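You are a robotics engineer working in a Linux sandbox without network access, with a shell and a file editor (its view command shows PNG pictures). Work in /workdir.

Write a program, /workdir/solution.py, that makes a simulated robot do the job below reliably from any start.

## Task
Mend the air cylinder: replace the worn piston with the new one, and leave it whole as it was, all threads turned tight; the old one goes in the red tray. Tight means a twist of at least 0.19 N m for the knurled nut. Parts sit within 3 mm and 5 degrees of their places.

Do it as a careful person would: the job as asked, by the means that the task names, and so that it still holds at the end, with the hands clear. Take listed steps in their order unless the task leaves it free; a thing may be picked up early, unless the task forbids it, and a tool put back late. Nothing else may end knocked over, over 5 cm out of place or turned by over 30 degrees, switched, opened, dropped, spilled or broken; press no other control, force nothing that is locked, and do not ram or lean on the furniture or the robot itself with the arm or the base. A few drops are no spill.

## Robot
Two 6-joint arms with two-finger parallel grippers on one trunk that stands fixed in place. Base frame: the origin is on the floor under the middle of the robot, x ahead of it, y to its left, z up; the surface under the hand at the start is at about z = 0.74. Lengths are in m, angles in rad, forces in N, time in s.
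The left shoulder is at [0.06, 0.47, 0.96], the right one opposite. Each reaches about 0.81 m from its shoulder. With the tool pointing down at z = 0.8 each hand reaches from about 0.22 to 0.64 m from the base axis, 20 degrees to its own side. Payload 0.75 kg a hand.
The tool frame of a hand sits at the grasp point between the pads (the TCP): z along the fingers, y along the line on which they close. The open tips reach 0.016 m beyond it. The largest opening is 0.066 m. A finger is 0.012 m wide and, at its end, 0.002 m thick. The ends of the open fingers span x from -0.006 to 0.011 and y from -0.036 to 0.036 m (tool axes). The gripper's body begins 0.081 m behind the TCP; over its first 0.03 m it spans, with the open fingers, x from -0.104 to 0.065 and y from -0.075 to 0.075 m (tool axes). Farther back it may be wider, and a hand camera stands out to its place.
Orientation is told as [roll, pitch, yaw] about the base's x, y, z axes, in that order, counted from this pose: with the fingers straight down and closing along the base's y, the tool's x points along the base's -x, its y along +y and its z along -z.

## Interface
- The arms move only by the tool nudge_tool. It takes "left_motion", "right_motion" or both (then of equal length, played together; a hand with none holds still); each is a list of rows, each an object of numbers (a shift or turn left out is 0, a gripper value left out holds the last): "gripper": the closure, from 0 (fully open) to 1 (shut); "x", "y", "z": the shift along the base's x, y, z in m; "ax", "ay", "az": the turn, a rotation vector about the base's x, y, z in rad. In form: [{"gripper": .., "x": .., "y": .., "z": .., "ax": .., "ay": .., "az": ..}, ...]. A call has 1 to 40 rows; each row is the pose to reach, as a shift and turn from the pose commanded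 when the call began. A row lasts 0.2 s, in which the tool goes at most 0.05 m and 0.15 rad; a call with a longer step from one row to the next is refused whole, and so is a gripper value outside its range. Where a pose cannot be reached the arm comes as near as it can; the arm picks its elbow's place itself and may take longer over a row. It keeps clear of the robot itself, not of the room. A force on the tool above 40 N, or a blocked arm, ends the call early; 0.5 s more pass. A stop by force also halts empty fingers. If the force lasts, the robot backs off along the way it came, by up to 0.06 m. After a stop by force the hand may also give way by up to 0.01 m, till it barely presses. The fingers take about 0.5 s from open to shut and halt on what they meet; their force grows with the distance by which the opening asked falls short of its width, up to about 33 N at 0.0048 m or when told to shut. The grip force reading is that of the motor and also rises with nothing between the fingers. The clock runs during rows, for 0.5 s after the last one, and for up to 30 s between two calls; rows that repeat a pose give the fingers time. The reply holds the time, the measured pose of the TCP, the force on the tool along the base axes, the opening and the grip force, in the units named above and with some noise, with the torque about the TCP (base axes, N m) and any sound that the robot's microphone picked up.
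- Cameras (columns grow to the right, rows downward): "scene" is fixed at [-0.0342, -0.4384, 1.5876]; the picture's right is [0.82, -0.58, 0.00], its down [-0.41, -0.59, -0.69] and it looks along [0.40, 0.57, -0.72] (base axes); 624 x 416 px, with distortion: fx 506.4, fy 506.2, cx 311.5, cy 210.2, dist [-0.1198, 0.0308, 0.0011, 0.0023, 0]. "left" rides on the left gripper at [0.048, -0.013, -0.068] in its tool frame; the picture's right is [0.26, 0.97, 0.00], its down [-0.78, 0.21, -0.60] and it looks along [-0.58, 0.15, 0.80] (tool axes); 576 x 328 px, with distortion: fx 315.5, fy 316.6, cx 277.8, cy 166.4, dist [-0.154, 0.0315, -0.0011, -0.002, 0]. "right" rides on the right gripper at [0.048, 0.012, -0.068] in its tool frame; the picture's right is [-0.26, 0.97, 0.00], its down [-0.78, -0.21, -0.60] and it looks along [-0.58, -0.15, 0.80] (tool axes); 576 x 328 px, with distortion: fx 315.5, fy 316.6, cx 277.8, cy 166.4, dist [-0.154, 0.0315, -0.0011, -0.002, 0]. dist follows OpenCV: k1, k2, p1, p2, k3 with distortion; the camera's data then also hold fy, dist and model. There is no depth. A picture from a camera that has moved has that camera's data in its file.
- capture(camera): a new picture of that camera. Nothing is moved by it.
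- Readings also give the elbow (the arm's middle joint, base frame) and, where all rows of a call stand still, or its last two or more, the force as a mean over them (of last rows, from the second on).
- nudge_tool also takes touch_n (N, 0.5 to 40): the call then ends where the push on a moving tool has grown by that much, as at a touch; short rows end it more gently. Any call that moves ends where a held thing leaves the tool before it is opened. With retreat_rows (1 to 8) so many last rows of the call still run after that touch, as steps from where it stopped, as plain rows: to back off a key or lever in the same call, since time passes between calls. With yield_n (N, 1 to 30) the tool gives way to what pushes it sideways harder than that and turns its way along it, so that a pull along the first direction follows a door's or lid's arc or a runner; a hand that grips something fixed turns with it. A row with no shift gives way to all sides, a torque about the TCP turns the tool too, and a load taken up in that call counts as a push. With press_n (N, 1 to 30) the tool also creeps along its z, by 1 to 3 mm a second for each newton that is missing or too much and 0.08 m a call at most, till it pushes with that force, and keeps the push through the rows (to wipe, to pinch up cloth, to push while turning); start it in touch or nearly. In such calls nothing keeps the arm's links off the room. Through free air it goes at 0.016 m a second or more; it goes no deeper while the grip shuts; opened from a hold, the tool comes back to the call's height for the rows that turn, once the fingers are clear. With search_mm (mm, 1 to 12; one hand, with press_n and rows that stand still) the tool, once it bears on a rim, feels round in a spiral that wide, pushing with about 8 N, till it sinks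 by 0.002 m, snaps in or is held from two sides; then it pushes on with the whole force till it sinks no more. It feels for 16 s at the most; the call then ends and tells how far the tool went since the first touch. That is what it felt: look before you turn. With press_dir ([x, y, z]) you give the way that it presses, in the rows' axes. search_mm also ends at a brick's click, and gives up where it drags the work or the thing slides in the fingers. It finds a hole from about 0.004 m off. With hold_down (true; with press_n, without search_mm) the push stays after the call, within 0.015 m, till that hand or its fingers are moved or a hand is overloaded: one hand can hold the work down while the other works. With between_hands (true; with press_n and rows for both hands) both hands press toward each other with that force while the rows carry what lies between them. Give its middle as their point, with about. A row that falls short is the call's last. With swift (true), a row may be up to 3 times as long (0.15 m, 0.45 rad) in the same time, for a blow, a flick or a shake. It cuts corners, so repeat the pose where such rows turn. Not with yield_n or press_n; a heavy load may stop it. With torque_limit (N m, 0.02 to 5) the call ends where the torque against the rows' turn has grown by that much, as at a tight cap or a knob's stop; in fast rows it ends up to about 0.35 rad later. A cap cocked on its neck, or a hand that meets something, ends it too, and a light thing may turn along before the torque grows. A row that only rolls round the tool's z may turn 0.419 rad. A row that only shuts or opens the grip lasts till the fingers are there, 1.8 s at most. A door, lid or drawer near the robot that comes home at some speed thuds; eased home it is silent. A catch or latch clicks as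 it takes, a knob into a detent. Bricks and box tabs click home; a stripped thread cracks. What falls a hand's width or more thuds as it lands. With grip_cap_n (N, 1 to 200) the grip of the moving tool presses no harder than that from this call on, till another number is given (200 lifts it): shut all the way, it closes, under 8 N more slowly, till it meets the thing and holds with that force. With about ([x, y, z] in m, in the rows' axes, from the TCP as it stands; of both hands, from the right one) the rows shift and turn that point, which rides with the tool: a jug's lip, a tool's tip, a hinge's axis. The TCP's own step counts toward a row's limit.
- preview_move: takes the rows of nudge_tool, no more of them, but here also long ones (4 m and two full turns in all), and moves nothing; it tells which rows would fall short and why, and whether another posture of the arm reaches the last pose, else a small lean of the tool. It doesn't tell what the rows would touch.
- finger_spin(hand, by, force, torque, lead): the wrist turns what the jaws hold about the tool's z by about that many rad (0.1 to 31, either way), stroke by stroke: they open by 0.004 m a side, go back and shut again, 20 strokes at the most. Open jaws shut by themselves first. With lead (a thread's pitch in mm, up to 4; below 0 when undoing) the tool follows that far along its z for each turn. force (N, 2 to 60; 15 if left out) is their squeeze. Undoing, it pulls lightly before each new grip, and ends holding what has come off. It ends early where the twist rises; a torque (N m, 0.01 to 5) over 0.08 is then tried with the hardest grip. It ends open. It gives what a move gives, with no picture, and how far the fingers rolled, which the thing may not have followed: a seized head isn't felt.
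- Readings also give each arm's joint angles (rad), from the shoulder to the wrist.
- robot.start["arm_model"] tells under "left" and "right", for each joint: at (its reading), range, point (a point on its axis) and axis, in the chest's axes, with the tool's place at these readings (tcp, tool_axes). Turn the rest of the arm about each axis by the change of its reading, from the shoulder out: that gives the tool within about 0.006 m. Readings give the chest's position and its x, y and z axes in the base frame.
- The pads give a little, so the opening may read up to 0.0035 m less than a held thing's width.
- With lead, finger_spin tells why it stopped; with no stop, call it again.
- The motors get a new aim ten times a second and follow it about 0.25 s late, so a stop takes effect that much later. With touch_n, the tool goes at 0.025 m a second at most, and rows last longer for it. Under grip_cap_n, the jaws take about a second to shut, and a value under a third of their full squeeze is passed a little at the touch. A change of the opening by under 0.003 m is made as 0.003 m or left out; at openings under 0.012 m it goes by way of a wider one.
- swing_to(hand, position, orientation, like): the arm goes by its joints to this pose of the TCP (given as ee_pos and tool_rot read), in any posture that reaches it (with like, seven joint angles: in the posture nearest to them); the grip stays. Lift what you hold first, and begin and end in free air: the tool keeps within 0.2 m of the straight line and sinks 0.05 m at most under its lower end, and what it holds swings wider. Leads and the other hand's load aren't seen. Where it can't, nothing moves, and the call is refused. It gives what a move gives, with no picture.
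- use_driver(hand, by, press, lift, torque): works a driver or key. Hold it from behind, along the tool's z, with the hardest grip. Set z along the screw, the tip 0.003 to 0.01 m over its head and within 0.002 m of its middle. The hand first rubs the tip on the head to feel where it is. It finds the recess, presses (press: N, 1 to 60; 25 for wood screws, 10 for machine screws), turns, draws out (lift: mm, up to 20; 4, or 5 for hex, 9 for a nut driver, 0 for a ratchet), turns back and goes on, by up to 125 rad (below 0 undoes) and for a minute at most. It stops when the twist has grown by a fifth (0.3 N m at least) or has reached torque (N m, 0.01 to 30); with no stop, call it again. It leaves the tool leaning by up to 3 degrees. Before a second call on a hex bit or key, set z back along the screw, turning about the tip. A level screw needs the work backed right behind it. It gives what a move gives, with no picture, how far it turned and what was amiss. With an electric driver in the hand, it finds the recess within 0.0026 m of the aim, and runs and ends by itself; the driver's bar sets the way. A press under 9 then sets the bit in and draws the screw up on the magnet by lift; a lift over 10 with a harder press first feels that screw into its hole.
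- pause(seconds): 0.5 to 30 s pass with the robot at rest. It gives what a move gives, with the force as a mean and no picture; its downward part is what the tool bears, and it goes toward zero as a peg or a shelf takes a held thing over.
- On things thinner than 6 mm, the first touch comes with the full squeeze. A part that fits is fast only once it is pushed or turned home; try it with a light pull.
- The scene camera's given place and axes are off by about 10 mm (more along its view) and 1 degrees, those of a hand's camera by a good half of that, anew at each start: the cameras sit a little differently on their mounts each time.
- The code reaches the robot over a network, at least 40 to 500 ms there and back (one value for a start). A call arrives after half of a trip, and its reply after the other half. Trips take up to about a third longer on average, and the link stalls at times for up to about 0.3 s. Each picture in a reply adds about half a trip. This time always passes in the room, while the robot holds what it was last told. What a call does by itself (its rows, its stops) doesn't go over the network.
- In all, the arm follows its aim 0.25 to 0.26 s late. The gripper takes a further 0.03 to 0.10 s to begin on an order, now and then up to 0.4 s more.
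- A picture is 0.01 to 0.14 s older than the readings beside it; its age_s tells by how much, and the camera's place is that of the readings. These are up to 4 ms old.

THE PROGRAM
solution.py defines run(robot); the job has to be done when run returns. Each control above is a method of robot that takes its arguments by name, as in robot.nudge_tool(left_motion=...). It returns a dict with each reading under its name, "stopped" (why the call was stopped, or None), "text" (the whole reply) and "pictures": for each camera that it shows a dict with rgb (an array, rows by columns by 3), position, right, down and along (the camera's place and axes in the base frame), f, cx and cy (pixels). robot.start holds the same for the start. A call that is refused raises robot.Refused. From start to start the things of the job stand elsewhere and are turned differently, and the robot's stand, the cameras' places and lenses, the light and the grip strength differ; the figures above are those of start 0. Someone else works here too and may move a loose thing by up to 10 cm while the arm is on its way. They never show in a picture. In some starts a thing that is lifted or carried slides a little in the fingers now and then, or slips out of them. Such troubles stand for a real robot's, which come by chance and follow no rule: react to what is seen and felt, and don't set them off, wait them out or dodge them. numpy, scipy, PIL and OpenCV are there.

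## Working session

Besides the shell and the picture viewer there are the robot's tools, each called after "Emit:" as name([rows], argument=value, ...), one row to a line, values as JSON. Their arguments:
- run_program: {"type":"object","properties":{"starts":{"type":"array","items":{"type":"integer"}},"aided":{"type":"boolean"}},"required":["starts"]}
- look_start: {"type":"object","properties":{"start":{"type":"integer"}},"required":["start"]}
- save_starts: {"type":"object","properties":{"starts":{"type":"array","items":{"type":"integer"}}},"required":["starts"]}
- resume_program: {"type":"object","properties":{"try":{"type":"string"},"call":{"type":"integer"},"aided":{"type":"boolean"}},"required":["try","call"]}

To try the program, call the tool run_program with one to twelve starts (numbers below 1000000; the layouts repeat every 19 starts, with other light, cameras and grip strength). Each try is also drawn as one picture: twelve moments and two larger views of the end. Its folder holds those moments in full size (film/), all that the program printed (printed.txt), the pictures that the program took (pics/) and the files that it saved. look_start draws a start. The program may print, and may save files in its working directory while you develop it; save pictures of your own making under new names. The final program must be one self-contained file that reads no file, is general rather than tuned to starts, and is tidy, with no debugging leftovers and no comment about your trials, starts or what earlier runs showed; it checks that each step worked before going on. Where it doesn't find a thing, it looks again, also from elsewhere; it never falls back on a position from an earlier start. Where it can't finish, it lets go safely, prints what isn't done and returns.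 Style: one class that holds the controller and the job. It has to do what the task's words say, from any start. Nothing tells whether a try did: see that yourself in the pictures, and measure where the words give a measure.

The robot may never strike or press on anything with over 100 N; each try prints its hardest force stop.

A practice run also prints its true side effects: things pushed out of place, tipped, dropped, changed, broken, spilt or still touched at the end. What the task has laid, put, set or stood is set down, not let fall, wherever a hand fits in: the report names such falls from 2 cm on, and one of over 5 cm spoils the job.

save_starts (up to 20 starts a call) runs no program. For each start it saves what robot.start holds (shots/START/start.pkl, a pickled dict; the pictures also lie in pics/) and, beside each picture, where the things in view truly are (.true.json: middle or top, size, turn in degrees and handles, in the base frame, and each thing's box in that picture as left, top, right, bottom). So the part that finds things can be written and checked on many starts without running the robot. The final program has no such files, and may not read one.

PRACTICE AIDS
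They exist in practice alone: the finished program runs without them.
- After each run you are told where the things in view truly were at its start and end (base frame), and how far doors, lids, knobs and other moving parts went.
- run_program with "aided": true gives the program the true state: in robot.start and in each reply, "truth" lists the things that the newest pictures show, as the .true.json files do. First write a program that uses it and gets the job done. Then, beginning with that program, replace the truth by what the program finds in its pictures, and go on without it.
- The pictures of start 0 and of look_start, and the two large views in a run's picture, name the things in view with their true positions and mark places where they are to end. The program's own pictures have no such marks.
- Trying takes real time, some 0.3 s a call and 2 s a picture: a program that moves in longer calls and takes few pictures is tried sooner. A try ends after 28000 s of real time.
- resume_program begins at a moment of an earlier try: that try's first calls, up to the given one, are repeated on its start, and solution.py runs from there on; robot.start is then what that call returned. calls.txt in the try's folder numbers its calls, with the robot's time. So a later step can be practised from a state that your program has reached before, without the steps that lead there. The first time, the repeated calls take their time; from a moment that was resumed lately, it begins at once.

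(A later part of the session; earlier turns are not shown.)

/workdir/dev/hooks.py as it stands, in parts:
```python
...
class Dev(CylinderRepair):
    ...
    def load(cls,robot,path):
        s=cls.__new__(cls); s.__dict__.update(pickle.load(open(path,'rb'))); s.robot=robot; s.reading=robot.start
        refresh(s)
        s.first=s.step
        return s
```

```bash
cd /workdir; sed -n 361,720p src/e_job.py
```

```text
        part, arm.load = arm.part, 0.0
        if part.weight:
            self.move(hand, self.true_pose(hand))
        arm.part, part.dropped = None, False
        self.set_opening(hand, part.span)
        self.rise(hand, 0.05)

    def set_down(self, hand, place, yaw):
        def hovering(height):
            return self.reachable(hand, raised(self.placing(hand, place, yaw), height), place[:3, 3] + height * UP)

        self.travel(hand, hovering(0.035))
        self.measure_grip(hand)
        self.move(hand, hovering(-0.002), speed=0.03)
        self.release(hand)

    def put_aside(self, hand, near):
        """Rest the held part on a free place near a pose; if it has to lie, then so that the next grip can right it."""
        self.watch()
        arm, best = self.arms[hand], (np.inf, None, None)
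        things = self.obstacles(arm.part)
        for place, swing in product(self.free_places(arm.part, near), SWINGS):
            yaw, cost = self.outward(hand, place[:3, 3]) + swing, apart(place, near) + 0.02 * abs(swing) + self.exposure(arm.part, place)
            if cost < best[0]:
                poses = [self.placing(hand, place, yaw)]
                rest = poses[0] @ arm.grip
                if not is_upright(rest):
                    poses.append(tool_pose(place[:3, 3] + TIP * UP, bearing(-rest[:3, 2]), arm.part.leans[1]))
                excess = max(max(self.stretch(hand, pose) for pose in poses) - STRETCH, 0)
                cost += 5 * excess
                if excess < 0.03 and cost < best[0]:
                    cost += 20 * sum(crowding(arm.part, pose, things) for pose in poses)
                    if cost < best[0] and self.can_reach(hand, *(self.reachable(hand, pose, place[:3, 3]) for pose in poses)):
                        best = (cost, place, yaw)
        if best[1] is None:
            raise RuntimeError("there is no free place for the %s" % arm.part.name)
        self.set_down(hand, *best[1:])

    def let_go(self, hand):
        """Lower the held part onto whatever is under it, and release it."""
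        arm = self.arms[hand]
        with suppress(RuntimeError):
            drop = heights_of(arm.part).min() - TABLE
            for _ in range(int(drop / 0.008) + 2):
                goal = raised(self.true_pose(hand), -0.008)
                self.move(hand, goal, speed=0.04)
                if self.true_pose(hand)[2, 3] > goal[2, 3] + 0.006:
                    break
        if arm.part:
            self.release(hand)

    def recover(self):
        """After a mishap, stand whatever the hands still hold on the bench and draw them off."""
        for hand, arm in self.arms.items():
            if arm.part:
                with suppress(RuntimeError):
                    over = self.cylinder[2, 3] + arm.part.seat[2, 3] + arm.part.draw - arm.part.pose[2, 3]
                    self.rise(hand, max(over, 0.01) if apart(arm.part.pose, self.cylinder) < 0.09 else 0.02, 0.04)
                    self.measure_grip(hand)
                    self.put_aside(hand, arm.part.pose)
            with suppress(RuntimeError):
                if arm.part:
                    self.let_go(hand)
                elif not arm.parked:
                    arm.setbacks += 1
                    self.anchor(hand)
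                    self.set_opening(hand, max(self.opening(hand) + 0.008, STROKE_OPENING))
                    self.rise(hand, 0.05)

    def persist(self, attempt, aim):
        """Repeat an attempt, recovering from mishaps, till it tells that it has succeeded."""
        trouble = "it did not work to " + aim
        for _ in range(TRIES):
            try:
                if attempt():
                    return
            except RuntimeError as mishap:
                trouble = mishap
                self.recover()
        raise RuntimeError(trouble)

    def bring(self, part, plan, arrived, put_home=None):
        """Take a part to where it belongs, as often as it takes for it to be seen there."""
        def attempt():
            there = is_sound(part) and arrived()
            trip = self.locate(part, self.trip_to_look if there else plan)
            if is_sound(part) and arrived():
                return True
            if not there:
                self.pick(trip.hand, part, trip.lean)
                if trip.home and abs(slant(self.arms[trip.hand].grip) - trip.lean) < 0.3:
                    put_home(trip.hand, part)
                else:
                    self.put_aside(trip.hand, part.pose if trip.home else trip.place)
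            return False

        self.persist(attempt, "move the " + part.name)

    def align(self, hand, height):
        """Hold the part upright this far above its seat, after a fresh look at both."""
        part = self.arms[hand].part
        self.sight_cylinder(self.measure_grip(hand))
        if tilt_of(self.carrying(hand, raised(self.cylinder @ part.seat, height)) @ self.arms[hand].grip) > 0.1:
            raise RuntimeError("the %s has tilted in the fingers" % part.name)
        self.move(hand, self.carrying(hand, raised(self.cylinder @ part.seat, height)), speed=0.04)

    def pass_rim(self, hand, rim, depth, wiggle):
        """Lower the held part past a rim that it may catch on, this far above its seat; feel round if it does."""
        part = self.arms[hand].part
        target = raised(self.cylinder @ part.seat, rim - depth)
        for attempt in range(3):
            if attempt:
                self.move(hand, self.carrying(hand, raised(target, depth + 0.008)), speed=0.04)
                self.align(hand, rim + 0.004)
            self.move(hand, self.carrying(hand, target), speed=0.02)
            for size in (0.0, 0.5 * wiggle, wiggle):
                if size:
                    circle_round = [target @ frame(size * heading(angle), turn(12 * size * np.sin(1.5 * angle) * UP))
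                                    for angle in np.linspace(0, 4 * np.pi, 25)]
                    self.follow(hand, [self.carrying(hand, pose) for pose in circle_round + [target]])
                if part.pose[2, 3] < target[2, 3] + depth - 0.0035:
                    return
        raise RuntimeError("the %s does not go in" % part.name)

    # ------------------------------------------------------------------------------ the nuts

    def nut_height(self, nut):
        return float(np.clip(nut.pose[2, 3] - self.cylinder[2, 3], 0, THREAD))

    def embrace(self, hand, nut):
        """Centre the open fingers on a nut that sits on its stud, leaving the wrist wound as it is."""
        nut.pose = raised(self.cylinder @ nut.seat, self.nut_height(nut))
        lean = self.lean_at(hand, nut, nut.pose, True)
        goal = gripping(nut, tool_pose(UP, self.outward(hand, nut.pose[:3, 3]), lean)[:3, :3], aside=0.0)
        goal = raised(goal, max(0.005 + 0.008 * lean - self.nut_height(nut), 0))
        goal = goal @ frame(axes=turn((self.arms[hand].angles[5] - self.solve(hand, goal)[5]) * UP))
        for _ in range(3):
            miss = self.true_pose(hand)[:3, 3] - goal[:3, 3]
            if norm(miss[:2]) < 0.002 and abs(miss[2]) < 0.0028:
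                return
            self.move(hand, goal, speed=0.04)

    def stroke(self, hand, nut, start, end, push=0.0, **options):
        """Wind the wrist back to start above a nut, where the piston rod is not in the way, then grip and roll to end."""
        self.rise(hand, 0.014, opening=STROKE_OPENING)
        if not self.roll(hand, start):
            raise RuntimeError("the %s wrist was held up" % hand)
        self.embrace(hand, nut)
        self.roll(hand, end, opening=0.0, rise=0.6 * LEAD * (start - end) - push, **options)
        if not self.holds(hand, nut):
            raise RuntimeError("the fingers came off a nut")
        nut.pose = raised(nut.pose, LEAD * (start - self.arms[hand].angles[5]))

    def unscrew(self, hand, nut):
        """Turn a nut till a light pull lifts it; it ends gripped."""
        for _ in range(12):
            self.stroke(hand, nut, SWEEP, -SWEEP)
            if self.nut_height(nut) > THREAD - 0.0003:
                before = self.true_pose(hand)
                self.rise(hand, 0.015, 0.04)
                lifted = self.true_pose(hand)[2, 3] - before[2, 3]
                if lifted > 0.0065 and self.reading[hand + "_ft_force"][2] > -10:
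                    nut.pose = raised(self.cylinder @ nut.seat, THREAD + lifted)
                    return
                self.move(hand, before, speed=0.04)
        raise RuntimeError("a nut does not come off")

    def run_on(self, hand, nut):
        """Set the held nut on its stud and run it down to just above the head."""
        arm, seat = self.arms[hand], self.cylinder @ nut.seat
        self.travel(hand, self.carrying(hand, raised(seat, STUD_TOP + 0.018)))
        self.align(hand, STUD_TOP + 0.006)
        self.pass_rim(hand, STUD_TOP, STUD_TOP - THREAD + 0.001, 0.002)
        arm.part, nut.pose = None, raised(seat, THREAD)
        for count in range(8):
            half = min((self.nut_height(nut) - 0.0005) / LEAD / 2, SWEEP)
            if half > 0.3:
                self.stroke(hand, nut, -half, half, push=0.004 * (count == 0), torque_limit=0.2)
        self.rise(hand, 0.05, opening=STROKE_OPENING)

    def twist(self, hand):
        """The twist that the wrist exerts, from its motor and from how far it lags behind its command."""
        arm = self.arms[hand]
        return ((arm.command[5] - arm.sag[5] - arm.angles[5]) * STIFFNESS[5] + self.reading[hand + "_ft_torque"][2]) / 2

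    def tighten(self, nut, twist):
        """Turn a nut till it resists with this twist, or till the grip slips at one that is enough; notes how far it gave."""
        self.fit(nut, self.run_on)
        hand = self.trip_to_look(nut).hand
        arm, nut.gave = self.arms[hand], 0.0
        for _ in range(8):
            self.stroke(hand, nut, -1.0, -1.0)
            felt = [0.0]
            while arm.command[5] < 1.0:
                step = 0.08 if felt[-1] > 0.08 or nut.gave < 0.2 else 0.2
                self.roll(hand, arm.command[5] + step)
                nut.gave += step
                felt.append(self.twist(hand))
                if felt[-1] >= twist or (max(felt) > ENOUGH and np.argmax(felt) < len(felt) - 3):
                    self.roll(hand, arm.angles[5])
                    self.rise(hand, 0.05, opening=STROKE_OPENING)
                    return True
        raise RuntimeError("a nut does not get tight")

    # ------------------------------------------------------------------------------ the job

    def survey(self):
        for hand in HANDS:
            self.anchor(hand)
            for _ in range(3):
                if self.calibrate_camera(hand):
                    break
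                self.roll(hand, self.arms[hand].angles[5] + 0.4, opening=FULL_OPENING)
            self.park(hand)
        self.find_cylinder()
        sides = []
        for hand, side in zip(HANDS, (0.22, -0.2)):
            self.travel(hand, self.view_pose(hand, np.r_[self.cylinder[:2, 3] + (-0.02, side), TABLE], 0.28))
            sides.append(self.look(hand))
            self.note_bench(sides[-1])
            self.park(hand)
        views = self.overview()
        for view in views:
            fit = fit_standing(view, self.cylinder_shapes(), [self.cylinder], 30, [0.02, 0.02, 0.012, 0.015, 0.015, 0.03])
            if fit.score > 0.55 and fit.count > 200:
                self.corrections[view.camera] = self.cylinder @ inverse(fit.place)
                view.pose = self.corrections[view.camera] @ view.pose
                self.note_bench(view)
        self.find_tray(views + sides)
        for view in chain(sides, views, self.sweep(self.cylinder[:3, 3], 0.2)):
            self.new.pose = self.scan(view, self.new, stances=1)
            if self.new.pose is not None:
                break
        else:
            raise RuntimeError("the new piston is not to be found")
        self.reserve_places()

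    def reserve_places(self):
        """Think through the ways of head and pistons, so that no nut is put where one of them has to stand."""
        poses = [part.pose for part in self.parts]
        for part, plan in ((self.head, self.trip_aside), (self.worn, self.trip_home), (self.new, self.trip_home), (self.head, self.trip_home)):
            with suppress(RuntimeError):
                trip = plan(part)
                self.reserved.append((part.shapes, trip.place))
                part.pose = trip.place if plan == self.trip_aside else self.home(part)
        for part, pose in zip(self.parts, poses):
            part.pose = pose

    def on_bench(self, part):
        return heights_of(part).min() < TABLE + 0.008

    def take_off(self, part):
        self.bring(part, self.trip_aside, lambda: self.on_bench(part))

    def remove_nuts(self):
        left = list(self.nuts)
        while left:
            left.sort(key=lambda nut: self.arms[self.trip_to_look(nut).hand].parked)
            self.take_off(left.pop(0))

    def remove_head(self):
        self.take_off(self.head)
        self.reserved = []

    def in_tray(self):
        if not self.on_bench(self.worn):
            return False
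        self.find_tray(self.overview())
        return (np.abs(apply(inverse(self.tray), self.worn.pose[:3, 3])[:2]) < TRAY_SIZE[:2] / 2 - 0.03).all()

    def lay_in_tray(self, hand, part):
        for _ in range(4):
            tray = self.tray
            self.travel(hand, self.carrying(hand, raised(tray, TRAY_SIZE[2] + 0.03)))
            self.find_tray([self.measure_grip(hand)] + self.overview())
            if apart(tray, self.tray) < 0.012:
                break
        if tilt_of(self.carrying(hand, self.tray) @ self.arms[hand].grip) > 0.2:
            raise RuntimeError("the tray is out of the %s arm's reach" % hand)
        self.set_down(hand, self.home(part), self.outward(hand, self.tray[:3, 3]))

    def remove_piston(self):
        self.bring(self.worn, self.trip_home, self.in_tray, self.lay_in_tray)

    def lower_piston(self, hand, part):
        seat, rim = self.cylinder @ part.seat, MOUTH_TOP - BORE_FLOOR
        self.travel(hand, self.carrying(hand, raised(seat, part.draw)))
        self.align(hand, rim + 0.014)
        self.align(hand, rim + 0.006)
        self.pass_rim(hand, rim, 0.012, 0.005)
        self.pass_rim(hand, 0.008, 0.011, 0.003)
        self.release(hand)

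    def lower_head(self, hand, part):
        self.travel(hand, self.carrying(hand, raised(self.cylinder, part.draw + 0.005)))
        self.align(hand, ROD_TOP - part.foot + 0.006)
        self.pass_rim(hand, ROD_TOP - part.foot, 0.012, 0.004)
        self.align(hand, STUD_TOP - part.foot + 0.006)
        self.pass_rim(hand, STUD_TOP - part.foot, 0.01, 0.004)
        self.pass_rim(hand, 0.007, 0.01, 0.002)
        self.release(hand)

    def fit(self, part, place):
        self.bring(part, self.trip_home, lambda: self.height_on_seat(part) < 0.003, place)

    def fit_piston(self):
        self.fit(self.new, self.lower_piston)

    def fit_head(self):
        self.fit(self.head, self.lower_head)
        self.head.seated = True

    def fit_nuts(self):
        for nut in self.nuts:
            self.fit(nut, self.run_on)

    def tighten_nuts(self):
        """Crosswise: all snug, then round after round till none gives any more."""
        for twist in (SNUG, TIGHT, TIGHT, TIGHT):
            for nut in self.nuts:
                self.persist(lambda: self.tighten(nut, twist), "tighten a nut")
            if twist == TIGHT and max(nut.gave for nut in self.nuts[:3]) < 0.35:
                return

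    def steps(self):
        return [("finding the parts", self.survey), ("taking off the nuts", self.remove_nuts),
                ("lifting off the head", self.remove_head), ("putting the worn piston in the tray", self.remove_piston),
                ("fitting the new piston", self.fit_piston), ("fitting the head", self.fit_head),
                ("running on the nuts", self.fit_nuts), ("tightening the nuts", self.tighten_nuts)]

    def run(self):
        steps = self.steps()
        try:
            while steps:
                steps[0][1]()
                steps.pop(0)
            print("The cylinder is mended.")
        except RuntimeError as trouble:
            print("Stopped because %s. Not done: %s." % (trouble, ", ".join(name for name, _ in steps)))
            self.recover()
        for hand in HANDS:
            with suppress(RuntimeError):
                self.park(hand)


def run(robot):
    CylinderRepair(robot).run()
```

```bash
cd /workdir; cat dev/hooks.py dev/full.py dev/build.sh dev/ed.py dev/lib.py dev/t5.py dev/tight.py; cp -r src dev/src_v5
```

```text
import sys, pickle, time, os, traceback, copy
np.set_printoptions(precision=4,suppress=True,linewidth=220)
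_LOG=open('dev.log','w',buffering=1)
def log(*a): print(*a,file=_LOG)
def mm(v): return np.round(np.asarray(v)*1e3,1)
def overlay(view,items,name,sc=2):
    im=cv2.resize((255*(view.image.clip(0,255)/255.)**.75).astype(np.uint8),None,fx=sc,fy=sc,interpolation=cv2.INTER_CUBIC)
    for (shapes,pose),col in zip(items,((0,255,0),(255,0,255),(0,255,255),(255,255,0))*3):
        e=visible_edges(view,shapes,pose,[i for i in items if i[0] is not shapes])
        for p in project(view,apply(pose,e[:,:3])): cv2.circle(im,tuple(np.round((p+.5)*sc-.5).astype(int).tolist()),1,col,-1)
    cv2.imwrite(name,im[...,::-1])
_fs=fit_standing; _fe=fit_edges; _ft=fit_tray; FITS=[]; EFITS=[]
def fit_standing(*a,**k):
    f=_fs(*a,**k); FITS.append((round(float(f.score),2),f.count)); return f
def fit_edges(*a,**k):
    f=_fe(*a,**k); EFITS.append(f); return f
TN={'nut':'knurled nut','head':'cylinder head'}
def refresh(s):
    for p in s.parts:
        fresh=make_part(p.name,{'nut':NUT,'head':HEAD,'worn piston':WORN_PISTON}.get(p.name,PISTON),p.seat[:3,3])
        vars(p).update({k:v for k,v in vars(fresh).items() if k not in('pose','seated','dropped') or not hasattr(p,k)})
    s.reserved=[((HEAD if len(q)>2 else PISTON)['shapes'],p) for q,p in s.reserved]
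    if s.bench.any(): s.inland=cv2.distanceTransform(cv2.fillConvexPoly(np.zeros(s.bench.shape,np.uint8),cv2.convexHull(cv2.findNonZero(cv2.morphologyEx(s.bench.astype(np.uint8),cv2.MORPH_OPEN,np.ones((9,9))))),1),cv2.DIST_L2,5)*CELL
    for a in s.arms.values(): a.setbacks=getattr(a,'setbacks',0)
    for a in s.arms.values(): a.limits[0,2]=STRAIGHT_ELBOW
class Abort(Exception): pass
class Dev(CylinderRepair):
    n=0; truth=None; shift=None; depth=0
    def call(self,name,**k):
        try: rep=super().call(name,**k)
        except RuntimeError as e: self.n+=1; log('!! REFUSED',name,e); raise
        self.n+=1
        if self.reading['clock']>self.maxclock: log('!! ABORT clock'); raise Abort()
        if rep.get('truth'): self.truth=rep['truth']
        extra=[l for l in rep['text'].split('\n') if not l.startswith(('clock','left_','right_','chest','left joints','right joints','taken','stops so far'))]
        if extra: log('!! #%d t=%s'%(self.n,rep.get('clock')),name,'|',' / '.join(extra)[:230])
        return rep
    def look(self,camera):
        v=super().look(camera); v.n=self.n
        d={k:x for k,x in vars(v).items() if k not in('image','maps')}
        os.makedirs('caps',exist_ok=True); cv2.imwrite('caps/%04d_%s.png'%(self.n,camera),v.image.round().clip(0,255).astype(np.uint8)[...,::-1])
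        d['free']=np.packbits(d['free']); d['truth']=self.truth; d['cyl']=self.cylinder
        d['parts']=[(p.pose,p.seated) for p in self.parts]; d['grips']={h:(a.grip if a.part else None) for h,a in self.arms.items()}
        if camera in HANDS: d['tool']=self.true_pose(camera); d['opening']=self.opening(camera)
        pickle.dump(d,open('caps/%04d_%s.pkl'%(self.n,camera),'wb'))
        return v
    def show(self,h,tag='',ref=None):
        a=self.arms[h]; P=self.true_pose(h); r=self.reading
        ref=np.zeros(3) if ref is None else ref
        log('  #%d'%self.n,h[0],tag,'pos',*mm(P[:3,3]-ref),'| tilt %.2f'%tilt_of(P),'q7 %.2f'%a.angles[5],'| lag',*mm(a.command-self.holding_command(h,a.angles)).round().astype(int),'| F',*r[h+'_ft_force'],'Mz',r[h+'_ft_torque'][2],'| open',r[h+'_opening'],r[h+'_finger_force'])
    def vs(self,part,pose=None):
        pose=part.pose if pose is None else pose
        if not self.truth or self.cylinder is None: return ''
        if self.shift is None:
            t=[t for t in self.truth if t['name']=='cylinder head' and 'centre' in t]
            if not t: return ''
            self.shift=np.r_[np.array(t[0]['centre'][:2])-self.cylinder[:2,3],0]
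        c=apply(pose,(0,0,{'nut':.0085,'head':.001}.get(part.name,.0625)))+self.shift
        t=[t for t in self.truth if t['name']==TN.get(part.name,part.name) and 'centre' in t]
        if not t: return 'truth ?'
        t=min(t,key=lambda t:norm(t['centre']-c)); return 'err %s tilt %.1f/%s'%(mm(c-t['centre']),np.degrees(np.arccos(np.clip(pose[2,2],-1,1))),t['tilt'])
    def rel(self,pose): return None if pose is None else mm(pose[:3,3]-self.cylinder[:3,3])
    def calibrate_camera(self,h):
        EFITS.clear(); r=super().calibrate_camera(h); log('cam',h,round(max(f.score for f in EFITS),2)); return r
    def sight_cylinder(self,view,search=False):
        EFITS.clear(); e=inverse(view.pose)@self.cylinder; r=super().sight_cylinder(view,search)
        f=max(EFITS+[no_fit(e)],key=merit); log('  #%d'%self.n,'sight',view.camera,r,'%.2f'%f.score,f.count,*mm(offset_of(inverse(e)@f.pose))); return r
    def fit_near(self,view,part):
        FITS.clear(); p=super().fit_near(view,part); log(' #%d'%self.n,'near',part.name,FITS,self.rel(p),self.vs(part,p) if p is not None else 'NONE '+self.vs(part)); return p
    def scan(self,view,part,wrong=(),stances=3):
        FITS.clear(); p=super().scan(view,part,wrong,stances); log(' #%d'%self.n,'scan',view.camera,part.name,FITS,self.rel(p),self.vs(part,p) if p is not None else ''); return p
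    def find_tray(self,views):
        super().find_tray(views); log(' #%d'%self.n,'tray',self.rel(self.tray),round(np.degrees(bearing(self.tray[:3,0]))),[(np.round(np.array(t['centre'])-self.cylinder[:3,3]-self.shift,3),t['yaw']) for t in self.truth or [] if t['name']=='red tray' and 'centre' in t and self.shift is not None][:1])
    def locate(self,part,plan):
        t=super().locate(part,plan); log(' #%d'%self.n,'located',part.name,t.hand,'lean %.2f'%t.lean,'home' if t.home else self.rel(t.place)); self.dump('l%d'%self.n); return t
    def measure_grip(self,h):
        EFITS.clear(); a=self.arms[h]; g=a.grip; v=super().measure_grip(h); f=max(EFITS,key=merit)
        log('  #%d'%self.n,'grip',a.part.name,'%.2f'%f.score,f.count,len(EFITS),'contact',mm(apply(a.grip,a.part.contact*UP)),'axis',a.grip[:2,2].round(3),'at',self.rel(a.part.pose),self.vs(a.part),'F',self.reading[h+'_ft_force']); return v
    def stroke(self,h,nut,s,e,**o):
        try: super().stroke(h,nut,s,e,**o)
        finally: self.show(h,'stroke %.1f h=%.1f'%(e,self.nut_height(nut)*1e3),apply(self.cylinder,nut.seat[:3,3]))
    def rise(self,h,height,speed=0.08,**o):
        P=self.true_pose(h); super().rise(h,height,speed,**o)
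        if speed<0.05: self.show(h,'rise %.3f'%height,P[:3,3])
    def twist(self,h):
        t=super().twist(h)
        if self.__dict__.get('tn')!=self.n: self.tn=self.n; self.tw.append('%.2f:%.2f/%.2f'%(self.arms[h].angles[5],t,self.reading[h+'_ft_torque'][2]))
        return t
    def tighten(self,nut,tw):
        self.tw=[]
        try: r=super().tighten(nut,tw); log(' tightened',[n is nut for n in self.nuts].index(True),tw,round(nut.gave,2)); return r
        finally: log('   ',*self.tw)
    inrim=False
    def follow(self,h,poses,**o):
        super().follow(h,poses,**o)
        if self.inrim: p=self.arms[h].part; self.show(h,'rim %d part %s'%(len(poses),mm(p.pose[:3,3]-(self.cylinder@p.seat)[:3,3])),poses[-1][:3,3])
    def pass_rim(self,h,rim,depth,w):
        self.inrim=True; log('  pass_rim',rim,depth)
        try: super().pass_rim(h,rim,depth,w)
        finally: self.inrim=False
    def set_down(self,h,target,yaw=None):
        log(' #%d set_down'%self.n,self.arms[h].part.name,self.rel(target)); super().set_down(h,target,yaw)
    def release(self,h):
        p=self.arms[h].part; self.show(h,'release z=%s'%(str(mm(heights_of(p).min()-TABLE))+' tip %.2f'%np.arccos(np.clip(p.pose[2,2],-1,1)))); super().release(h)
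    recs=0; maxrecs=9; maxclock=2500
    def recover(self):
        self.recs+=1
        if self.recs>self.maxrecs: log('!! ABORT',sys.exc_info()[1]); raise Abort()
        e=sys.exc_info(); log('!! RECOVER',e[1],'|',' '.join(f.name for f in traceback.extract_tb(e[2]))); super().recover()
    def steps(self):
        def wrap_(k,name,f):
            def g():
                log('== #%d t=%s %s cpu %.0f'%(self.n,self.reading['clock'],name,time.process_time())); self.step=k; self.dump('s%d'%k); f()
            return name,g
        return [wrap_(k,n,f) for k,(n,f) in enumerate(super().steps())][self.first:self.last]
    first=0; last=99
    def dump(self,name):
        d={k:v for k,v in self.__dict__.items() if k not in('robot','reading')}
        pickle.dump(d,open(name+'.pkl','wb'))
    @classmethod
    def load(cls,robot,path):
        s=cls.__new__(cls); s.__dict__.update(pickle.load(open(path,'rb'))); s.robot=robot; s.reading=robot.start
        refresh(s)
        s.first=s.step
        return s
def run(robot):
    j=Dev(robot); j.truth=robot.start.get('truth')
    with suppress(Abort): j.run()
    log('END',j.n,j.reading['clock'])
#!/bin/bash
cd /workdir; cat src/*.py dev/hooks.py "$@" > solution.py; python3 -m py_compile solution.py
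def sub(p,old,new):
    s=open(p).read(); assert s.count(old)>=1,(p,old); open(p,'w').write(s.replace(old,new))
def cut(p,a,b,new):
    s=open(p).read(); i=s.index(a); k=s.index(b,i+1); open(p,'w').write(s[:i]+new+s[k:])
A,B,C,D,J,H=['/workdir/'+f for f in ('src/a_geom.py','src/b_vision.py','src/c_parts.py','src/d_ctrl.py','src/e_job.py','dev/hooks.py')]
import pickle,glob,sys,time
exec(''.join(open(f).read() for f in sorted(glob.glob('/workdir/src/*.py'))))
np.set_printoptions(precision=4,suppress=True,linewidth=220)
def mm(v): return np.round(np.asarray(v)*1e3,1)
def loadcap(run,n):
    f=glob.glob('/workdir/runs/%s/caps/%04d_*.pkl'%(run,n))[0]
    d=pickle.load(open(f,'rb')); im=cv2.imread(f[:-3]+'png')[...,::-1].astype(np.float32)
    v=Record(**d); v.image=np.ascontiguousarray(im); v.maps=None
    v.free=np.unpackbits(d['free'])[:im.shape[0]*im.shape[1]].reshape(im.shape[:2]).copy()
    return v
def loadjob(run,k):
    s=CylinderRepair.__new__(CylinderRepair); s.__dict__.update(pickle.load(open('/workdir/runs/%s/%s.pkl'%(run,k if isinstance(k,str) else 's%d'%k),'rb')))
    refresh(s)
    return s
def overlay(view,items,name=None,sc=2):
    im=cv2.resize((255*(view.image.clip(0,255)/255.)**.75).astype(np.uint8),None,fx=sc,fy=sc,interpolation=cv2.INTER_CUBIC)
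    for (shapes,pose),col in zip(items,((0,255,0),(255,0,255),(0,255,255),(255,255,0))*3):
        e=visible_edges(view,shapes,pose,[i for i in items if i[0] is not shapes])
        for p in project(view,apply(pose,e[:,:3])): cv2.circle(im,tuple(np.round((p+.5)*sc-.5).astype(int).tolist()),1,col,-1)
    if name: cv2.imwrite(name,im[...,::-1])
    return im
def grid(ims,cols,name):
    h=max(i.shape[0] for i in ims); w=max(i.shape[1] for i in ims)
    out=np.zeros((h*((len(ims)+cols-1)//cols),w*cols,3),np.uint8)
    for k,i in enumerate(ims): out[k//cols*h:k//cols*h+i.shape[0],k%cols*w:k%cols*w+i.shape[1]]=i
    cv2.imwrite(name,out[...,::-1])
def refresh(s):
    for p in s.parts:
        fresh=make_part(p.name,{'nut':NUT,'head':HEAD,'worn piston':WORN_PISTON}.get(p.name,PISTON),p.seat[:3,3])
        vars(p).update({k:v for k,v in vars(fresh).items() if k not in('pose','seated','dropped') or not hasattr(p,k)})
    s.reserved=[((HEAD if len(q)>2 else PISTON)['shapes'],p) for q,p in s.reserved]
    if s.bench.any(): s.inland=cv2.distanceTransform(cv2.fillConvexPoly(np.zeros(s.bench.shape,np.uint8),cv2.convexHull(cv2.findNonZero(cv2.morphologyEx(s.bench.astype(np.uint8),cv2.MORPH_OPEN,np.ones((9,9))))),1),cv2.DIST_L2,5)*CELL
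    for a in s.arms.values(): a.setbacks=getattr(a,'setbacks',0)
    for a in s.arms.values(): a.limits[0,2]=STRAIGHT_ELBOW
exec(open('/workdir/dev/lib.py').read())
_fs=fit_standing; FITS=[]
def fit_standing(view,shapes,poses,reach,spread,others=(),pl=lambda p:1.):
    f=_fs(view,shapes,poses,reach,spread,others,pl); FITS.append((round(f.score,2),f.count,round(pl(f.place),2))); return f
def setup(run,n,k):
    s=loadjob(run,k); v=loadcap(run,n)
    for p,(pose,seated) in zip(s.parts,v.parts): p.pose,p.seated=pose,seated
    if v.camera=='scene': v.pose=s.corrections['scene']@v.pose
    return s,v
def truthof(s,v,name):
    return [(mm(np.array(t['centre'])-s.shift-s.cylinder[:3,3]).round().astype(int).tolist(),t['tilt']) for t in (v.truth or []) if t['name']==name and 'centre' in t]
def test(run,ns,idx,name='nut',k=1):
    for n in ns:
        s,v=setup(run,n,k)
        s.shift=pickle.load(open(sorted(glob.glob('/workdir/runs/%s/l*.pkl'%run))[0],'rb'))['shift']
        p=s.parts[idx]; p.dropped=True
        t=time.time(); FITS.clear(); r=s.scan(v,p); t1=time.time()-t
        d=lambda r:None if r is None else (mm(apply(r,(0,0,.0085 if name=='nut' else .0625))-s.cylinder[:3,3]).round().astype(int).tolist(),round(np.degrees(np.arccos(r[2,2]))))
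        print(run,n,v.camera,'belief',d(p.pose),'truth',[t for t in truthof(s,v,{'nut':'knurled nut'}.get(name,name)) if t[1]],'scan %.1fs'%t1,FITS,d(r))
        if v.camera!='scene' and r is not None:
            p.pose=r; t=time.time(); FITS.clear(); r=s.fit_near(v,p); print('    near %.1fs'%(time.time()-t),FITS,d(r))
if sys.argv[0].endswith('t5.py'):
    test('027_start10',[207,211,212,213,217,222,227,234,238,243,250,253,256,260,279,286,307,311,315],2)
    test('027_start15',[148,165,168,169,170,173,187],1)
import sys,pickle,glob,re,numpy as np
exec(open('/workdir/dev/lib.py').read())
def yaws(run):
    s=loadjob(run,7); out=[]
    for f in sorted(glob.glob('/workdir/runs/%s/caps/*.pkl'%run)):
        n=int(f.split('/')[-1][:4])
        if n<s.n: continue
        d=pickle.load(open(f,'rb')); y={}
        for t in d['truth'] or []:
            if t['name']=='knurled nut' and 'centre' in t:
                y[int(np.argmin([norm(np.array(t['centre'])[:2]-s.shift[:2]-apply(s.cylinder,p)[:2]) for p in STUDS]))]=t['yaw']
        out.append((n,y))
    return out
for run in sys.argv[1:]:
    Y=yaws(run); L=open('/workdir/runs/%s/dev.log'%run).read().split('tightening the nuts')[1].split('\n'); n=0
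    print('---',run)
    for i,l in enumerate(L):
        m=re.match(r'\s+#(\d+) (\w) stroke.*tilt (\S+)',l)
        if m: n=int(m.group(1)); h=m.group(2); tilt=m.group(3)
        if l.startswith(' tightened'):
            k=int(l.split()[1]); tw=l.split()[2]
            if tw=='0.13' and 'all' not in sys.argv[0]: tail=4
            else: tail=20
            b=[y[k] for m_,y in Y if m_<n and k in y][-1:]; a=[y[k] for m_,y in Y if m_>n and k in y][:1]
            f=[x.split(':')[1].split('/')[0][1:] for x in L[i+1].split()][-tail:]
            print(k,h,tilt,tw,'gave %3d'%np.degrees(float(l.split()[3])),'nut',b,a,int((b[0]-a[0]+90)%360-90) if a and b else '',' '.join(f))
```

```bash
cd /workdir; grep -n "new piston\|^==\|^!!" runs/030_start14/dev.log | cut -c1-220 | head -70; python3 - <<'E'
import json,glob
for s in range(19):
    t=json.load(open(glob.glob('/workdir/shots/%d/pics/*scene*.true.json'%s)[0]))
    t=t if isinstance(t,list) else t.get('things',t)
    d={x['name']:x for x in t}
    c=d['cylinder head'].get('centre')
    f=lambda n: [round((a-b)*1e3) for a,b in zip(d[n]['centre'][:2],c)] if n in d and 'centre' in d[n] else None
    print(s,c[:2],f('new piston'),f('red tray'))
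E
```

```text
1:== #0 t=0.0 finding the parts cpu 1
13: #59 scan left new piston [(0.86, 177)] [-91.4 206.1 -99.1] err [ 0.7 -2.3 -0.6] tilt 1.1/0
14:== #59 t=138.8 taking off the nuts cpu 27
28: #96 scan scene new piston [(0.65, 157)] [193.6 377.7 -97.9] err [284.9 169.4   0.6] tilt 0.4/0
47: #148 scan scene new piston [(0.55, 132)] None 
66: #195 scan scene new piston [(0.64, 156)] [193.7 377.7 -97.9] err [285.  169.4   0.6] tilt 0.4/0
85: #242 scan scene new piston [(0.6, 146)] None 
91:== #254 t=669.0 lifting off the head cpu 45
97: #264 scan scene new piston [(0.55, 133)] None 
103:== #273 t=711.4 putting the worn piston in the tray cpu 48
118:== #305 t=773.2 fitting the new piston cpu 51
119: #308 near new piston [(0.0, 0), (0.0, 0), (0.27, 41)] None NONE err [285.  169.4   0.6] tilt 0.4/0
120: #308 scan left new piston [(0.29, 48), (0.0, 0), (0.46, 31)] None 
121: #312 scan left new piston [(0.34, 80), (0.59, 127), (0.46, 107)] None 
122: #314 scan scene new piston [(0.61, 148), (0.57, 141), (0.59, 143)] None 
123: #314 scan right new piston [(0.0, 0), (0.0, 0), (0.52, 125)] None 
124: #316 scan left new piston [(0.32, 75), (0.57, 123), (0.46, 106)] None 
125: #319 scan left new piston [(0.37, 72), (0.0, 0), (0.0, 0)] None 
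126: #321 scan left new piston [(0.35, 70), (0.0, 0), (0.0, 0)] None 
127: #324 scan left new piston [(0.46, 56), (0.5, 108), (0.43, 101)] None 
128: #327 scan left new piston [(0.33, 74), (0.61, 114), (0.58, 133)] None 
129: #329 scan left new piston [(0.44, 97), (0.53, 125), (0.66, 136)] [192.4 387.4 -87. ] err [260.1 171.7   6.5] tilt 23.2/0
130: #332 near new piston [(0.0, 0), (0.77, 48), (0.36, 48)] [158.2 457.5 -54.6] err [249.7 189.5 -36.3] tilt 106.4/0
131: #336 near new piston [(0.0, 0), (0.0, 0), (0.0, 0)] None NONE err [249.7 189.5 -36.3] tilt 106.4/0
132: #336 scan left new piston [(0.0, 0), (0.0, 0), (0.0, 0)] None 
133:!! RECOVER the new piston is not to be found | persist attempt locate locate
134: #344 near new piston [(0.0, 0), (0.47, 29), (0.33, 46)] None NONE err [285.  169.4   0.6] tilt 0.4/0
135: #344 scan left new piston [(0.26, 36), (0.0, 0), (0.0, 0)] None 
136: #348 scan left new piston [(0.34, 80), (0.54, 118), (0.46, 105)] None 
137: #350 scan scene new piston [(0.63, 153)] [193.7 377.4 -97.9] err [285.  169.    0.6] tilt 0.4/0
138: #353 near new piston [(0.0, 0), (0.39, 33), (0.32, 43)] None NONE err [285.  169.    0.6] tilt 0.4/0
139: #353 scan left new piston [(0.44, 24), (0.0, 0), (0.61, 41)] None 
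140: #353 scan right new piston [(0.0, 0), (0.0, 0), (0.5, 119)] None 
141: #356 scan left new piston [(0.0, 0), (0.55, 120), (0.46, 105)] None 
142: #359 scan left new piston [(0.0, 0), (0.0, 0), (0.0, 0)] None 
143: #361 scan left new piston [(0.0, 0), (0.0, 0), (0.0, 0)] None 
144: #364 scan left new piston [(0.42, 50), (0.56, 119), (0.44, 103)] None 
145: #367 scan left new piston [(0.0, 0), (0.5, 118), (0.51, 112)] None 
146: #369 scan left new piston [(0.38, 81), (0.58, 111), (0.69, 140)] [190.9 386.8 -84.5] err [258.  171.3   8.8] tilt 23.6/0
147: #372 near new piston [(0.0, 0), (0.68, 44), (0.33, 40)] [158.8 457.8 -55. ] err [250.1 189.8 -36.5] tilt 106.3/0
148: #376 near new piston [(0.0, 0), (0.0, 0), (0.0, 0)] None NONE err [250.1 189.8 -36.5] tilt 106.3/0
149: #376 scan left new piston [(0.0, 0), (0.0, 0), (0.0, 0)] None 
150:!! RECOVER the new piston is not to be found | persist attempt locate locate
151: #383 near new piston [(0.44, 64), (0.36, 64), (0.43, 78)] None NONE err [285.  169.4   0.6] tilt 0.4/0
152: #383 scan left new piston [(0.39, 37), (0.38, 79), (0.49, 85)] None 
153: #388 scan left new piston [(0.3, 72), (0.51, 112), (0.43, 100)] None 
154: #390 scan scene new piston [(0.63, 152)] [193.7 377.4 -97.9] err [284.9 169.1   0.6] tilt 0.4/0
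155: #393 near new piston [(0.0, 0), (0.0, 0), (0.0, 0)] None NONE err [284.9 169.1   0.6] tilt 0.4/0
156: #393 scan left new piston [(0.0, 0), (0.0, 0), (0.0, 0)] None 
157: #393 scan right new piston [(0.0, 0), (0.0, 0), (0.44, 106)] None 
158: #397 scan left new piston [(0.0, 0), (0.58, 126), (0.46, 105)] None 
159: #400 scan left new piston [(0.0, 0), (0.0, 0), (0.0, 0)] None 
160: #402 scan left new piston [(0.0, 0), (0.0, 0), (0.0, 0)] None 
161: #405 scan left new piston [(0.39, 48), (0.55, 118), (0.45, 106)] None 
162: #408 scan left new piston [(0.0, 0), (0.62, 114), (0.41, 96)] None 
163: #410 scan left new piston [(0.34, 80), (0.48, 105), (0.66, 133)] [190.7 387.9 -86.1] err [258.  171.8   7.2] tilt 23.6/0
164: #413 near new piston [(0.0, 0), (0.0, 0), (0.63, 110)] [186.7 389.3 -86.9] err [254.8 172.    6.6] tilt 23.3/0
165: #413 located new piston left lean 0.52 [-115.5   80.8  -98. ]
166:!! RECOVER the fingers missed the new piston | persist attempt pick
167: #422 near new piston [(0.0, 0), (0.0, 0), (0.25, 48)] None NONE err [254.8 172.    6.6] tilt 23.3/0
168: #422 scan left new piston [(0.0, 0), (0.0, 0), (0.0, 0)] None 
169: #425 scan left new piston [(0.0, 0), (0.57, 123), (0.51, 118)] None 
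170: #427 scan scene new piston [(0.0, 0), (0.56, 134), (0.55, 132)] None 
171: #427 scan right new piston [(0.0, 0), (0.69, 125)] [182.3 452.1 -51.4] err [252.  188.6 -34.7] tilt 108.0/0
172: #431 near new piston [(0.0, 0), (0.0, 0), (0.0, 0)] None NONE err [252.  188.6 -34.7] tilt 108.0/0
173: #431 scan left new piston [(0.0, 0), (0.0, 0), (0.0, 0)] None 
174: #436 scan left new piston [(0.0, 0), (0.56, 121), (0.0, 0)] None 
175: #439 scan left new piston [(0.0, 0), (0.0, 0), (0.0, 0)] None 
176: #441 scan left new piston [(0.0, 0), (0.0, 0), (0.0, 0)] None 
177: #444 scan left new piston [(0.0, 0), (0.52, 111), (0.43, 101)] None 
0 [0.326, -0.01] [-95, 265] [50, 197]
1 [0.476, -0.11] [-89, 214] [71, 206]
2 [0.376, -0.16] [134, -18] [5, 241]
3 [0.426, -0.01] [-93, 230] [94, 156]
4 [0.426, 0.04] [-79, 190] [79, 207]
5 [0.376, -0.16] [-84, 175] [82, 190]
6 [0.426, -0.01] [-94, 185] [63, 164]
7 [0.426, 0.04] [-90, 198] [116, 206]
8 [0.426, -0.06] [-94, 233] [69, 166]
9 [0.426, -0.06] [-89, 233] [69, 200]
10 [0.426, -0.11] [-103, 163] [70, 193]
11 [0.476, -0.16] [-83, 235] [88, 158]
12 [0.476, -0.11] [-86, 160] [58, 166]
13 [0.426, -0.11] [-90, 185] [78, 192]
14 [0.426, -0.11] [-91, 208] [68, 167]
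15 [0.426, -0.11] [-65, 148] [85, 170]
16 [0.426, -0.01] [-80, 178] [80, 181]
17 [0.376, -0.06] [133, -94] [-3, 238]
18 [0.426, -0.06] [147, -35] [103, 222]
```

```bash
cd /workdir; grep -h "near new piston\|near head\|near worn" runs/030_start*/dev.log | grep -v NONE | python3 -c "
import sys,re,math,collections
d=collections.defaultdict(list)
for l in sys.stdin:
    name=re.search(r'near (\w+)',l).group(1); F=eval(re.search(r'\[\(.*?\)\]',l).group(0)); f=max(F,key=lambda f:f[0]*math.sqrt(f[1]))
    d[name,len(F)].append(f)
for k,v in sorted(d.items()): print(k,len(v),sorted(v,key=lambda f:f[0]*math.sqrt(f[1]))[:7])
"; grep -h "scan .* new piston" runs/030_start*/dev.log | grep -v start14 | grep -v None | awk '{print $3,$6,$7}' | sort | uniq -c | sort -k3 | awk '{printf "%s %s%s; ",$2,$3,$4}' | cut -c1-1800
```

```text
('head', 1) 29 [(1.0, 102), (0.95, 141), (0.95, 145), (0.91, 163), (0.95, 155), (0.97, 150), (0.96, 180)]
('head', 4) 23 [(0.93, 69), (0.92, 92), (0.91, 101), (0.89, 108), (0.87, 114), (0.95, 107), (0.85, 142)]
('new', 3) 19 [(0.68, 44), (0.77, 48), (0.63, 110), (0.87, 112), (0.82, 127), (0.79, 151), (0.88, 127)]
('new', 4) 9 [(0.74, 49), (0.81, 52), (0.81, 52), (0.83, 53), (0.83, 53), (0.85, 56), (0.88, 56)]
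('new', 10) 2 [(0.64, 41), (0.5, 91)]
('worn', 3) 16 [(0.85, 99), (0.79, 117), (0.74, 135), (0.85, 108), (0.79, 133), (0.89, 105), (0.79, 136)]
('worn', 4) 12 [(0.82, 54), (0.82, 54), (0.82, 54), (0.86, 57), (0.86, 57), (0.86, 57), (0.88, 58)]
right [(0.0,0),; left [(0.34,80),; left [(0.38,81),; left [(0.44,97),; scene [(0.63,152)]; scene [(0.63,153)]; scene [(0.64,156)]; scene [(0.65,157)]; scene [(0.68,162)]; scene [(0.68,167)]; scene [(0.73,179)]; scene [(0.76,183)]; scene [(0.76,184)]; scene [(0.77,186)]; scene [(0.78,187)]; scene [(0.78,189)]; scene [(0.79,190)]; left [(0.8,163)]; scene [(0.81,196)]; left [(0.82,170)]; left [(0.84,147)]; scene [(0.84,202)]; left [(0.85,163)]; scene [(0.85,203)]; left [(0.86,177)]; scene [(0.86,206)]; left [(0.87,151)]; scene [(0.87,209)]; scene [(0.87,210)]; left [(0.88,157)]; scene [(0.88,212)]; scene [(0.89,212)]; scene [(0.89,213)]; left [(0.9,134)]; left [(0.9,147)]; left [(0.9,197)]; scene [(0.9,216)]; scene [(0.9,218)]; scene [(0.91,219)]; scene [(0.91,220)]; scene [(0.92,221)]; scene [(0.92,222)]; scene [(0.92,224)]; left [(0.93,210)]; scene [(0.93,226)]; scene [(0.93,227)]; scene [(0.94,224)]; scene [(0.94,225)]; scene [(0.95,227)]; scene [(0.95,230)]; scene [(0.95,232)]; scene [(0.96,233)]; 
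```

```bash
cd /workdir; for s in 6 16; do echo "--- $s"; grep -n -B7 -A6 "^!!" runs/030_start$s/dev.log | cut -c1-240 | head -60; done
```

```text
--- 6
132-  #333 l release z=30.4 tip 0.01 pos 428.0 0.6 875.2 | tilt 0.54 q7 -0.08 | lag 0 6 5 -2 2 2 | F -0.4 0.5 0.0 Mz 0.04 | open 0.0152 33.1
133-  #343 sight right True 0.81 279 0.6 -0.5 -0.6 -3.6 3.6 1.4
134- #343 near new piston [(0.81, 52), (0.63, 48), (0.57, 55), (0.45, 43)] [  0.5  -0.3 -68.5] err [ 1.  -0.3 -0. ] tilt 0.4/0
135- #343 located new piston right lean 0.37 [  1.1  -1.8 -67.8]
136-== #343 t=789.9 fitting the head cpu 56
137- #346 near head [(0.95, 145)] [ -78.5 -227.5  -80.6] err [ 6.5 -6.5  1.4] tilt 0.5/0
138- #346 located head right lean 0.51 home
139:!! RECOVER a pose is out of the right arm's reach | persist attempt pick move follow follow solve
140- #351 near head [(0.95, 141)] [ -79.5 -227.7  -81.6] err [ 5.5 -6.7  0.4] tilt 0.6/0
141- #351 located head right lean 0.51 home
142:!! RECOVER a pose is out of the right arm's reach | persist attempt pick move follow follow solve
143- #356 near head [(0.96, 180)] [ -82.4 -223.   -81.4] err [ 2.6 -2.   0.6] tilt 0.2/0
144- #356 located head right lean 0.51 home
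145-  #359 r rise 0.030 pos 0.5 1.1 29.1 | tilt 0.07 q7 -0.39 | lag -2 -5 -1 1 7 -6 | F 1.2 1.0 -6.8 Mz -0.05 | open 0.0346 33.1
146-  #360 grip head 0.95 150 7 contact [5.  0.  8.5] axis [-0.067 -0.003] at [ -82.  -222.3  -51.9] err [ 3.  -1.3  1.1] tilt 0.2/0 F [1.2, 1.0, -6.8]
147- #362 set_down head [ -84.9 -224.8  -82. ]
148-  #364 grip head 0.94 148 7 contact [ 5.  -0.   8.6] axis [-0.067 -0.003] at [ -84.  -223.6  -47.7] err [ 3.  -1.6  1.3] tilt 0.3/0 F [1.6, 1.0, -5.9]
--- 16
130-  pass_rim 0.008 0.011
131-  #335 l rim 16 part [ 0.2 -0.7  0.2] pos 0.1 -0.2 3.2 | tilt 0.53 q7 -0.01 | lag 1 10 0 -4 -1 -4 | F -1.0 1.3 -2.6 Mz -0.01 | open 0.0154 32.9
132-  #335 l release z=30.2 tip 0.00 pos 418.0 -38.4 874.9 | tilt 0.53 q7 -0.01 | lag 1 10 0 -4 -1 -4 | F -1.0 1.3 -2.6 Mz -0.01 | open 0.0154 32.9
133-  #344 sight right True 0.79 273 0.5 1.0 -0.4 -3.6 2.3 5.5
134- #344 near new piston [(0.92, 61), (0.72, 55), (0.68, 65), (0.48, 46)] [  0.1  -0.  -67.8] err [0.2 0.  0.7] tilt 0.1/0
135- #344 located new piston right lean 0.40 [  0.2  -0.3 -68. ]
136-== #344 t=876.1 fitting the head cpu 55
137:!! #346 t=882.1 nudge_tool | right hand out of reach, approached as far as the arm can: row 16 (row 16: the arm can't take that pose from this posture; short by 0.009 m and 0.017 rad)
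138:!! RECOVER the right arm was held up | persist attempt locate locate travel cross move follow follow
139:!! #351 t=889.9 nudge_tool | right hand out of reach, approached as far as the arm can: row 4 (row 4: the arm can't take that pose from this posture; short by 0.008 m and 0.017 rad)
140:!! RECOVER the right arm was held up | persist attempt locate locate travel cross move follow follow
141- #357 near head [(0.99, 198)] [ -94.9 -221.2  -81.1] err [-2.9 -0.2  0.9] tilt 0.3/0
142- #357 located head right lean 0.55 home
143-  #360 r rise 0.030 pos 0.2 0.2 28.5 | tilt 0.06 q7 0.04 | lag 2 -7 -1 -7 5 7 | F -0.4 -0.4 -6.1 Mz 0.02 | open 0.0354 33.0
144-  #361 grip head 0.91 148 7 contact [ 5.5 -0.   7.9] axis [-0.065 -0.003] at [ -95.2 -220.9  -52.3] err [-2.2  0.1  1.7] tilt 0.4/0 F [-0.4, -0.4, -6.1]
145- #363 set_down head [ -97.5 -222.5  -82. ]
146-  #365 grip head 0.91 148 7 contact [ 5.5 -0.   7.9] axis [-0.065 -0.002] at [ -96.5 -221.6  -48.3] err [-2.5  0.4  0.7] tilt 0.2/0 F [1.4, 1.1, -6.7]
147-  #366 r release z=0.7 tip 0.01 pos 325.3 -255.6 776.5 | tilt 0.07 q7 0.08 | lag 2 10 3 -4 -2 5 | F -0.9 -0.3 1.5 Mz 0.04 | open 0.0354 32.9
148- #374 near head [(0.91, 163)] [ -93.4 -221.9  -78.4] err [-0.4 -0.9  3.6] tilt 0.2/0
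149- #374 located head right lean 0.55 home
150-  #377 r rise 0.030 pos -0.2 -0.5 27.5 | tilt 0.54 q7 -0.17 | lag -2 -10 0 -42 4 40 | F -0.5 -0.6 -6.7 Mz 0.01 | open 0.0354 33.5
151-  #378 grip head 0.70 107 13 contact [5.6 0.1 8.8] axis [-0.506 -0.013] at [ -94.9 -223.1  -51.9] err [-2.9 -0.1  2.1] tilt 0.9/0 F [-0.5, -0.6, -6.7]
152:!! RECOVER a pose is out of the right arm's reach | persist attempt lower_head travel cross rise rise move follow follow solve
153:!! #379 t=948.2 nudge_tool | right hand out of reach, approached as far as the arm can: row 3 (row 3: the arm can't take that pose from this posture; short by 0.004 m and 0.017 rad)
154-  #386 r release z=-0.1 tip 0.03 pos 328.7 -254.5 779.2 | tilt 0.56 q7 0.04 | lag 0 19 6 -4 -3 9 | F -6.0 -3.5 10.0 Mz -0.05 | open 0.0351 32.5
155:!! #389 t=965.9 nudge_tool | right hand out of reach, approached as far as the arm can: row 5 (row 5: the arm can't take that pose from this posture; short by 0.004 m and 0.017 rad)
156- #392 near head [(0.97, 196)] [ -88.  -217.7  -81.1] err [-2.  -0.7  0.9] tilt 0.3/0
157- #392 located head right lean 0.00 [-127.5   47.5  -82. ]
158-  #395 r rise 0.030 pos 1.1 1.4 27.7 | tilt 0.00 q7 0.08 | lag 0 -12 6 -3 3 0 | F 1.8 1.2 -6.8 Mz 0.03 | open 0.0354 32.6
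159-  #396 grip head 0.92 146 7 contact [ 4.4 -0.1  7.5] axis [-0.004 -0.005] at [ -87.1 -215.9  -53.4] err [-2.1  0.1  0.6] tilt 0.4/0 F [1.8, 1.2, -6.8]
160- #398 set_down head [-127.5   47.5  -82. ]
161-  #402 grip head 0.89 141 7 contact [ 4.4 -0.1  7.6] axis [-0.004 -0.005] at [-129.2   47.5  -46.9] err [-1.2  0.5  1.1] tilt 0.4/0 F [-1.5, -2.4, -5.6]
```

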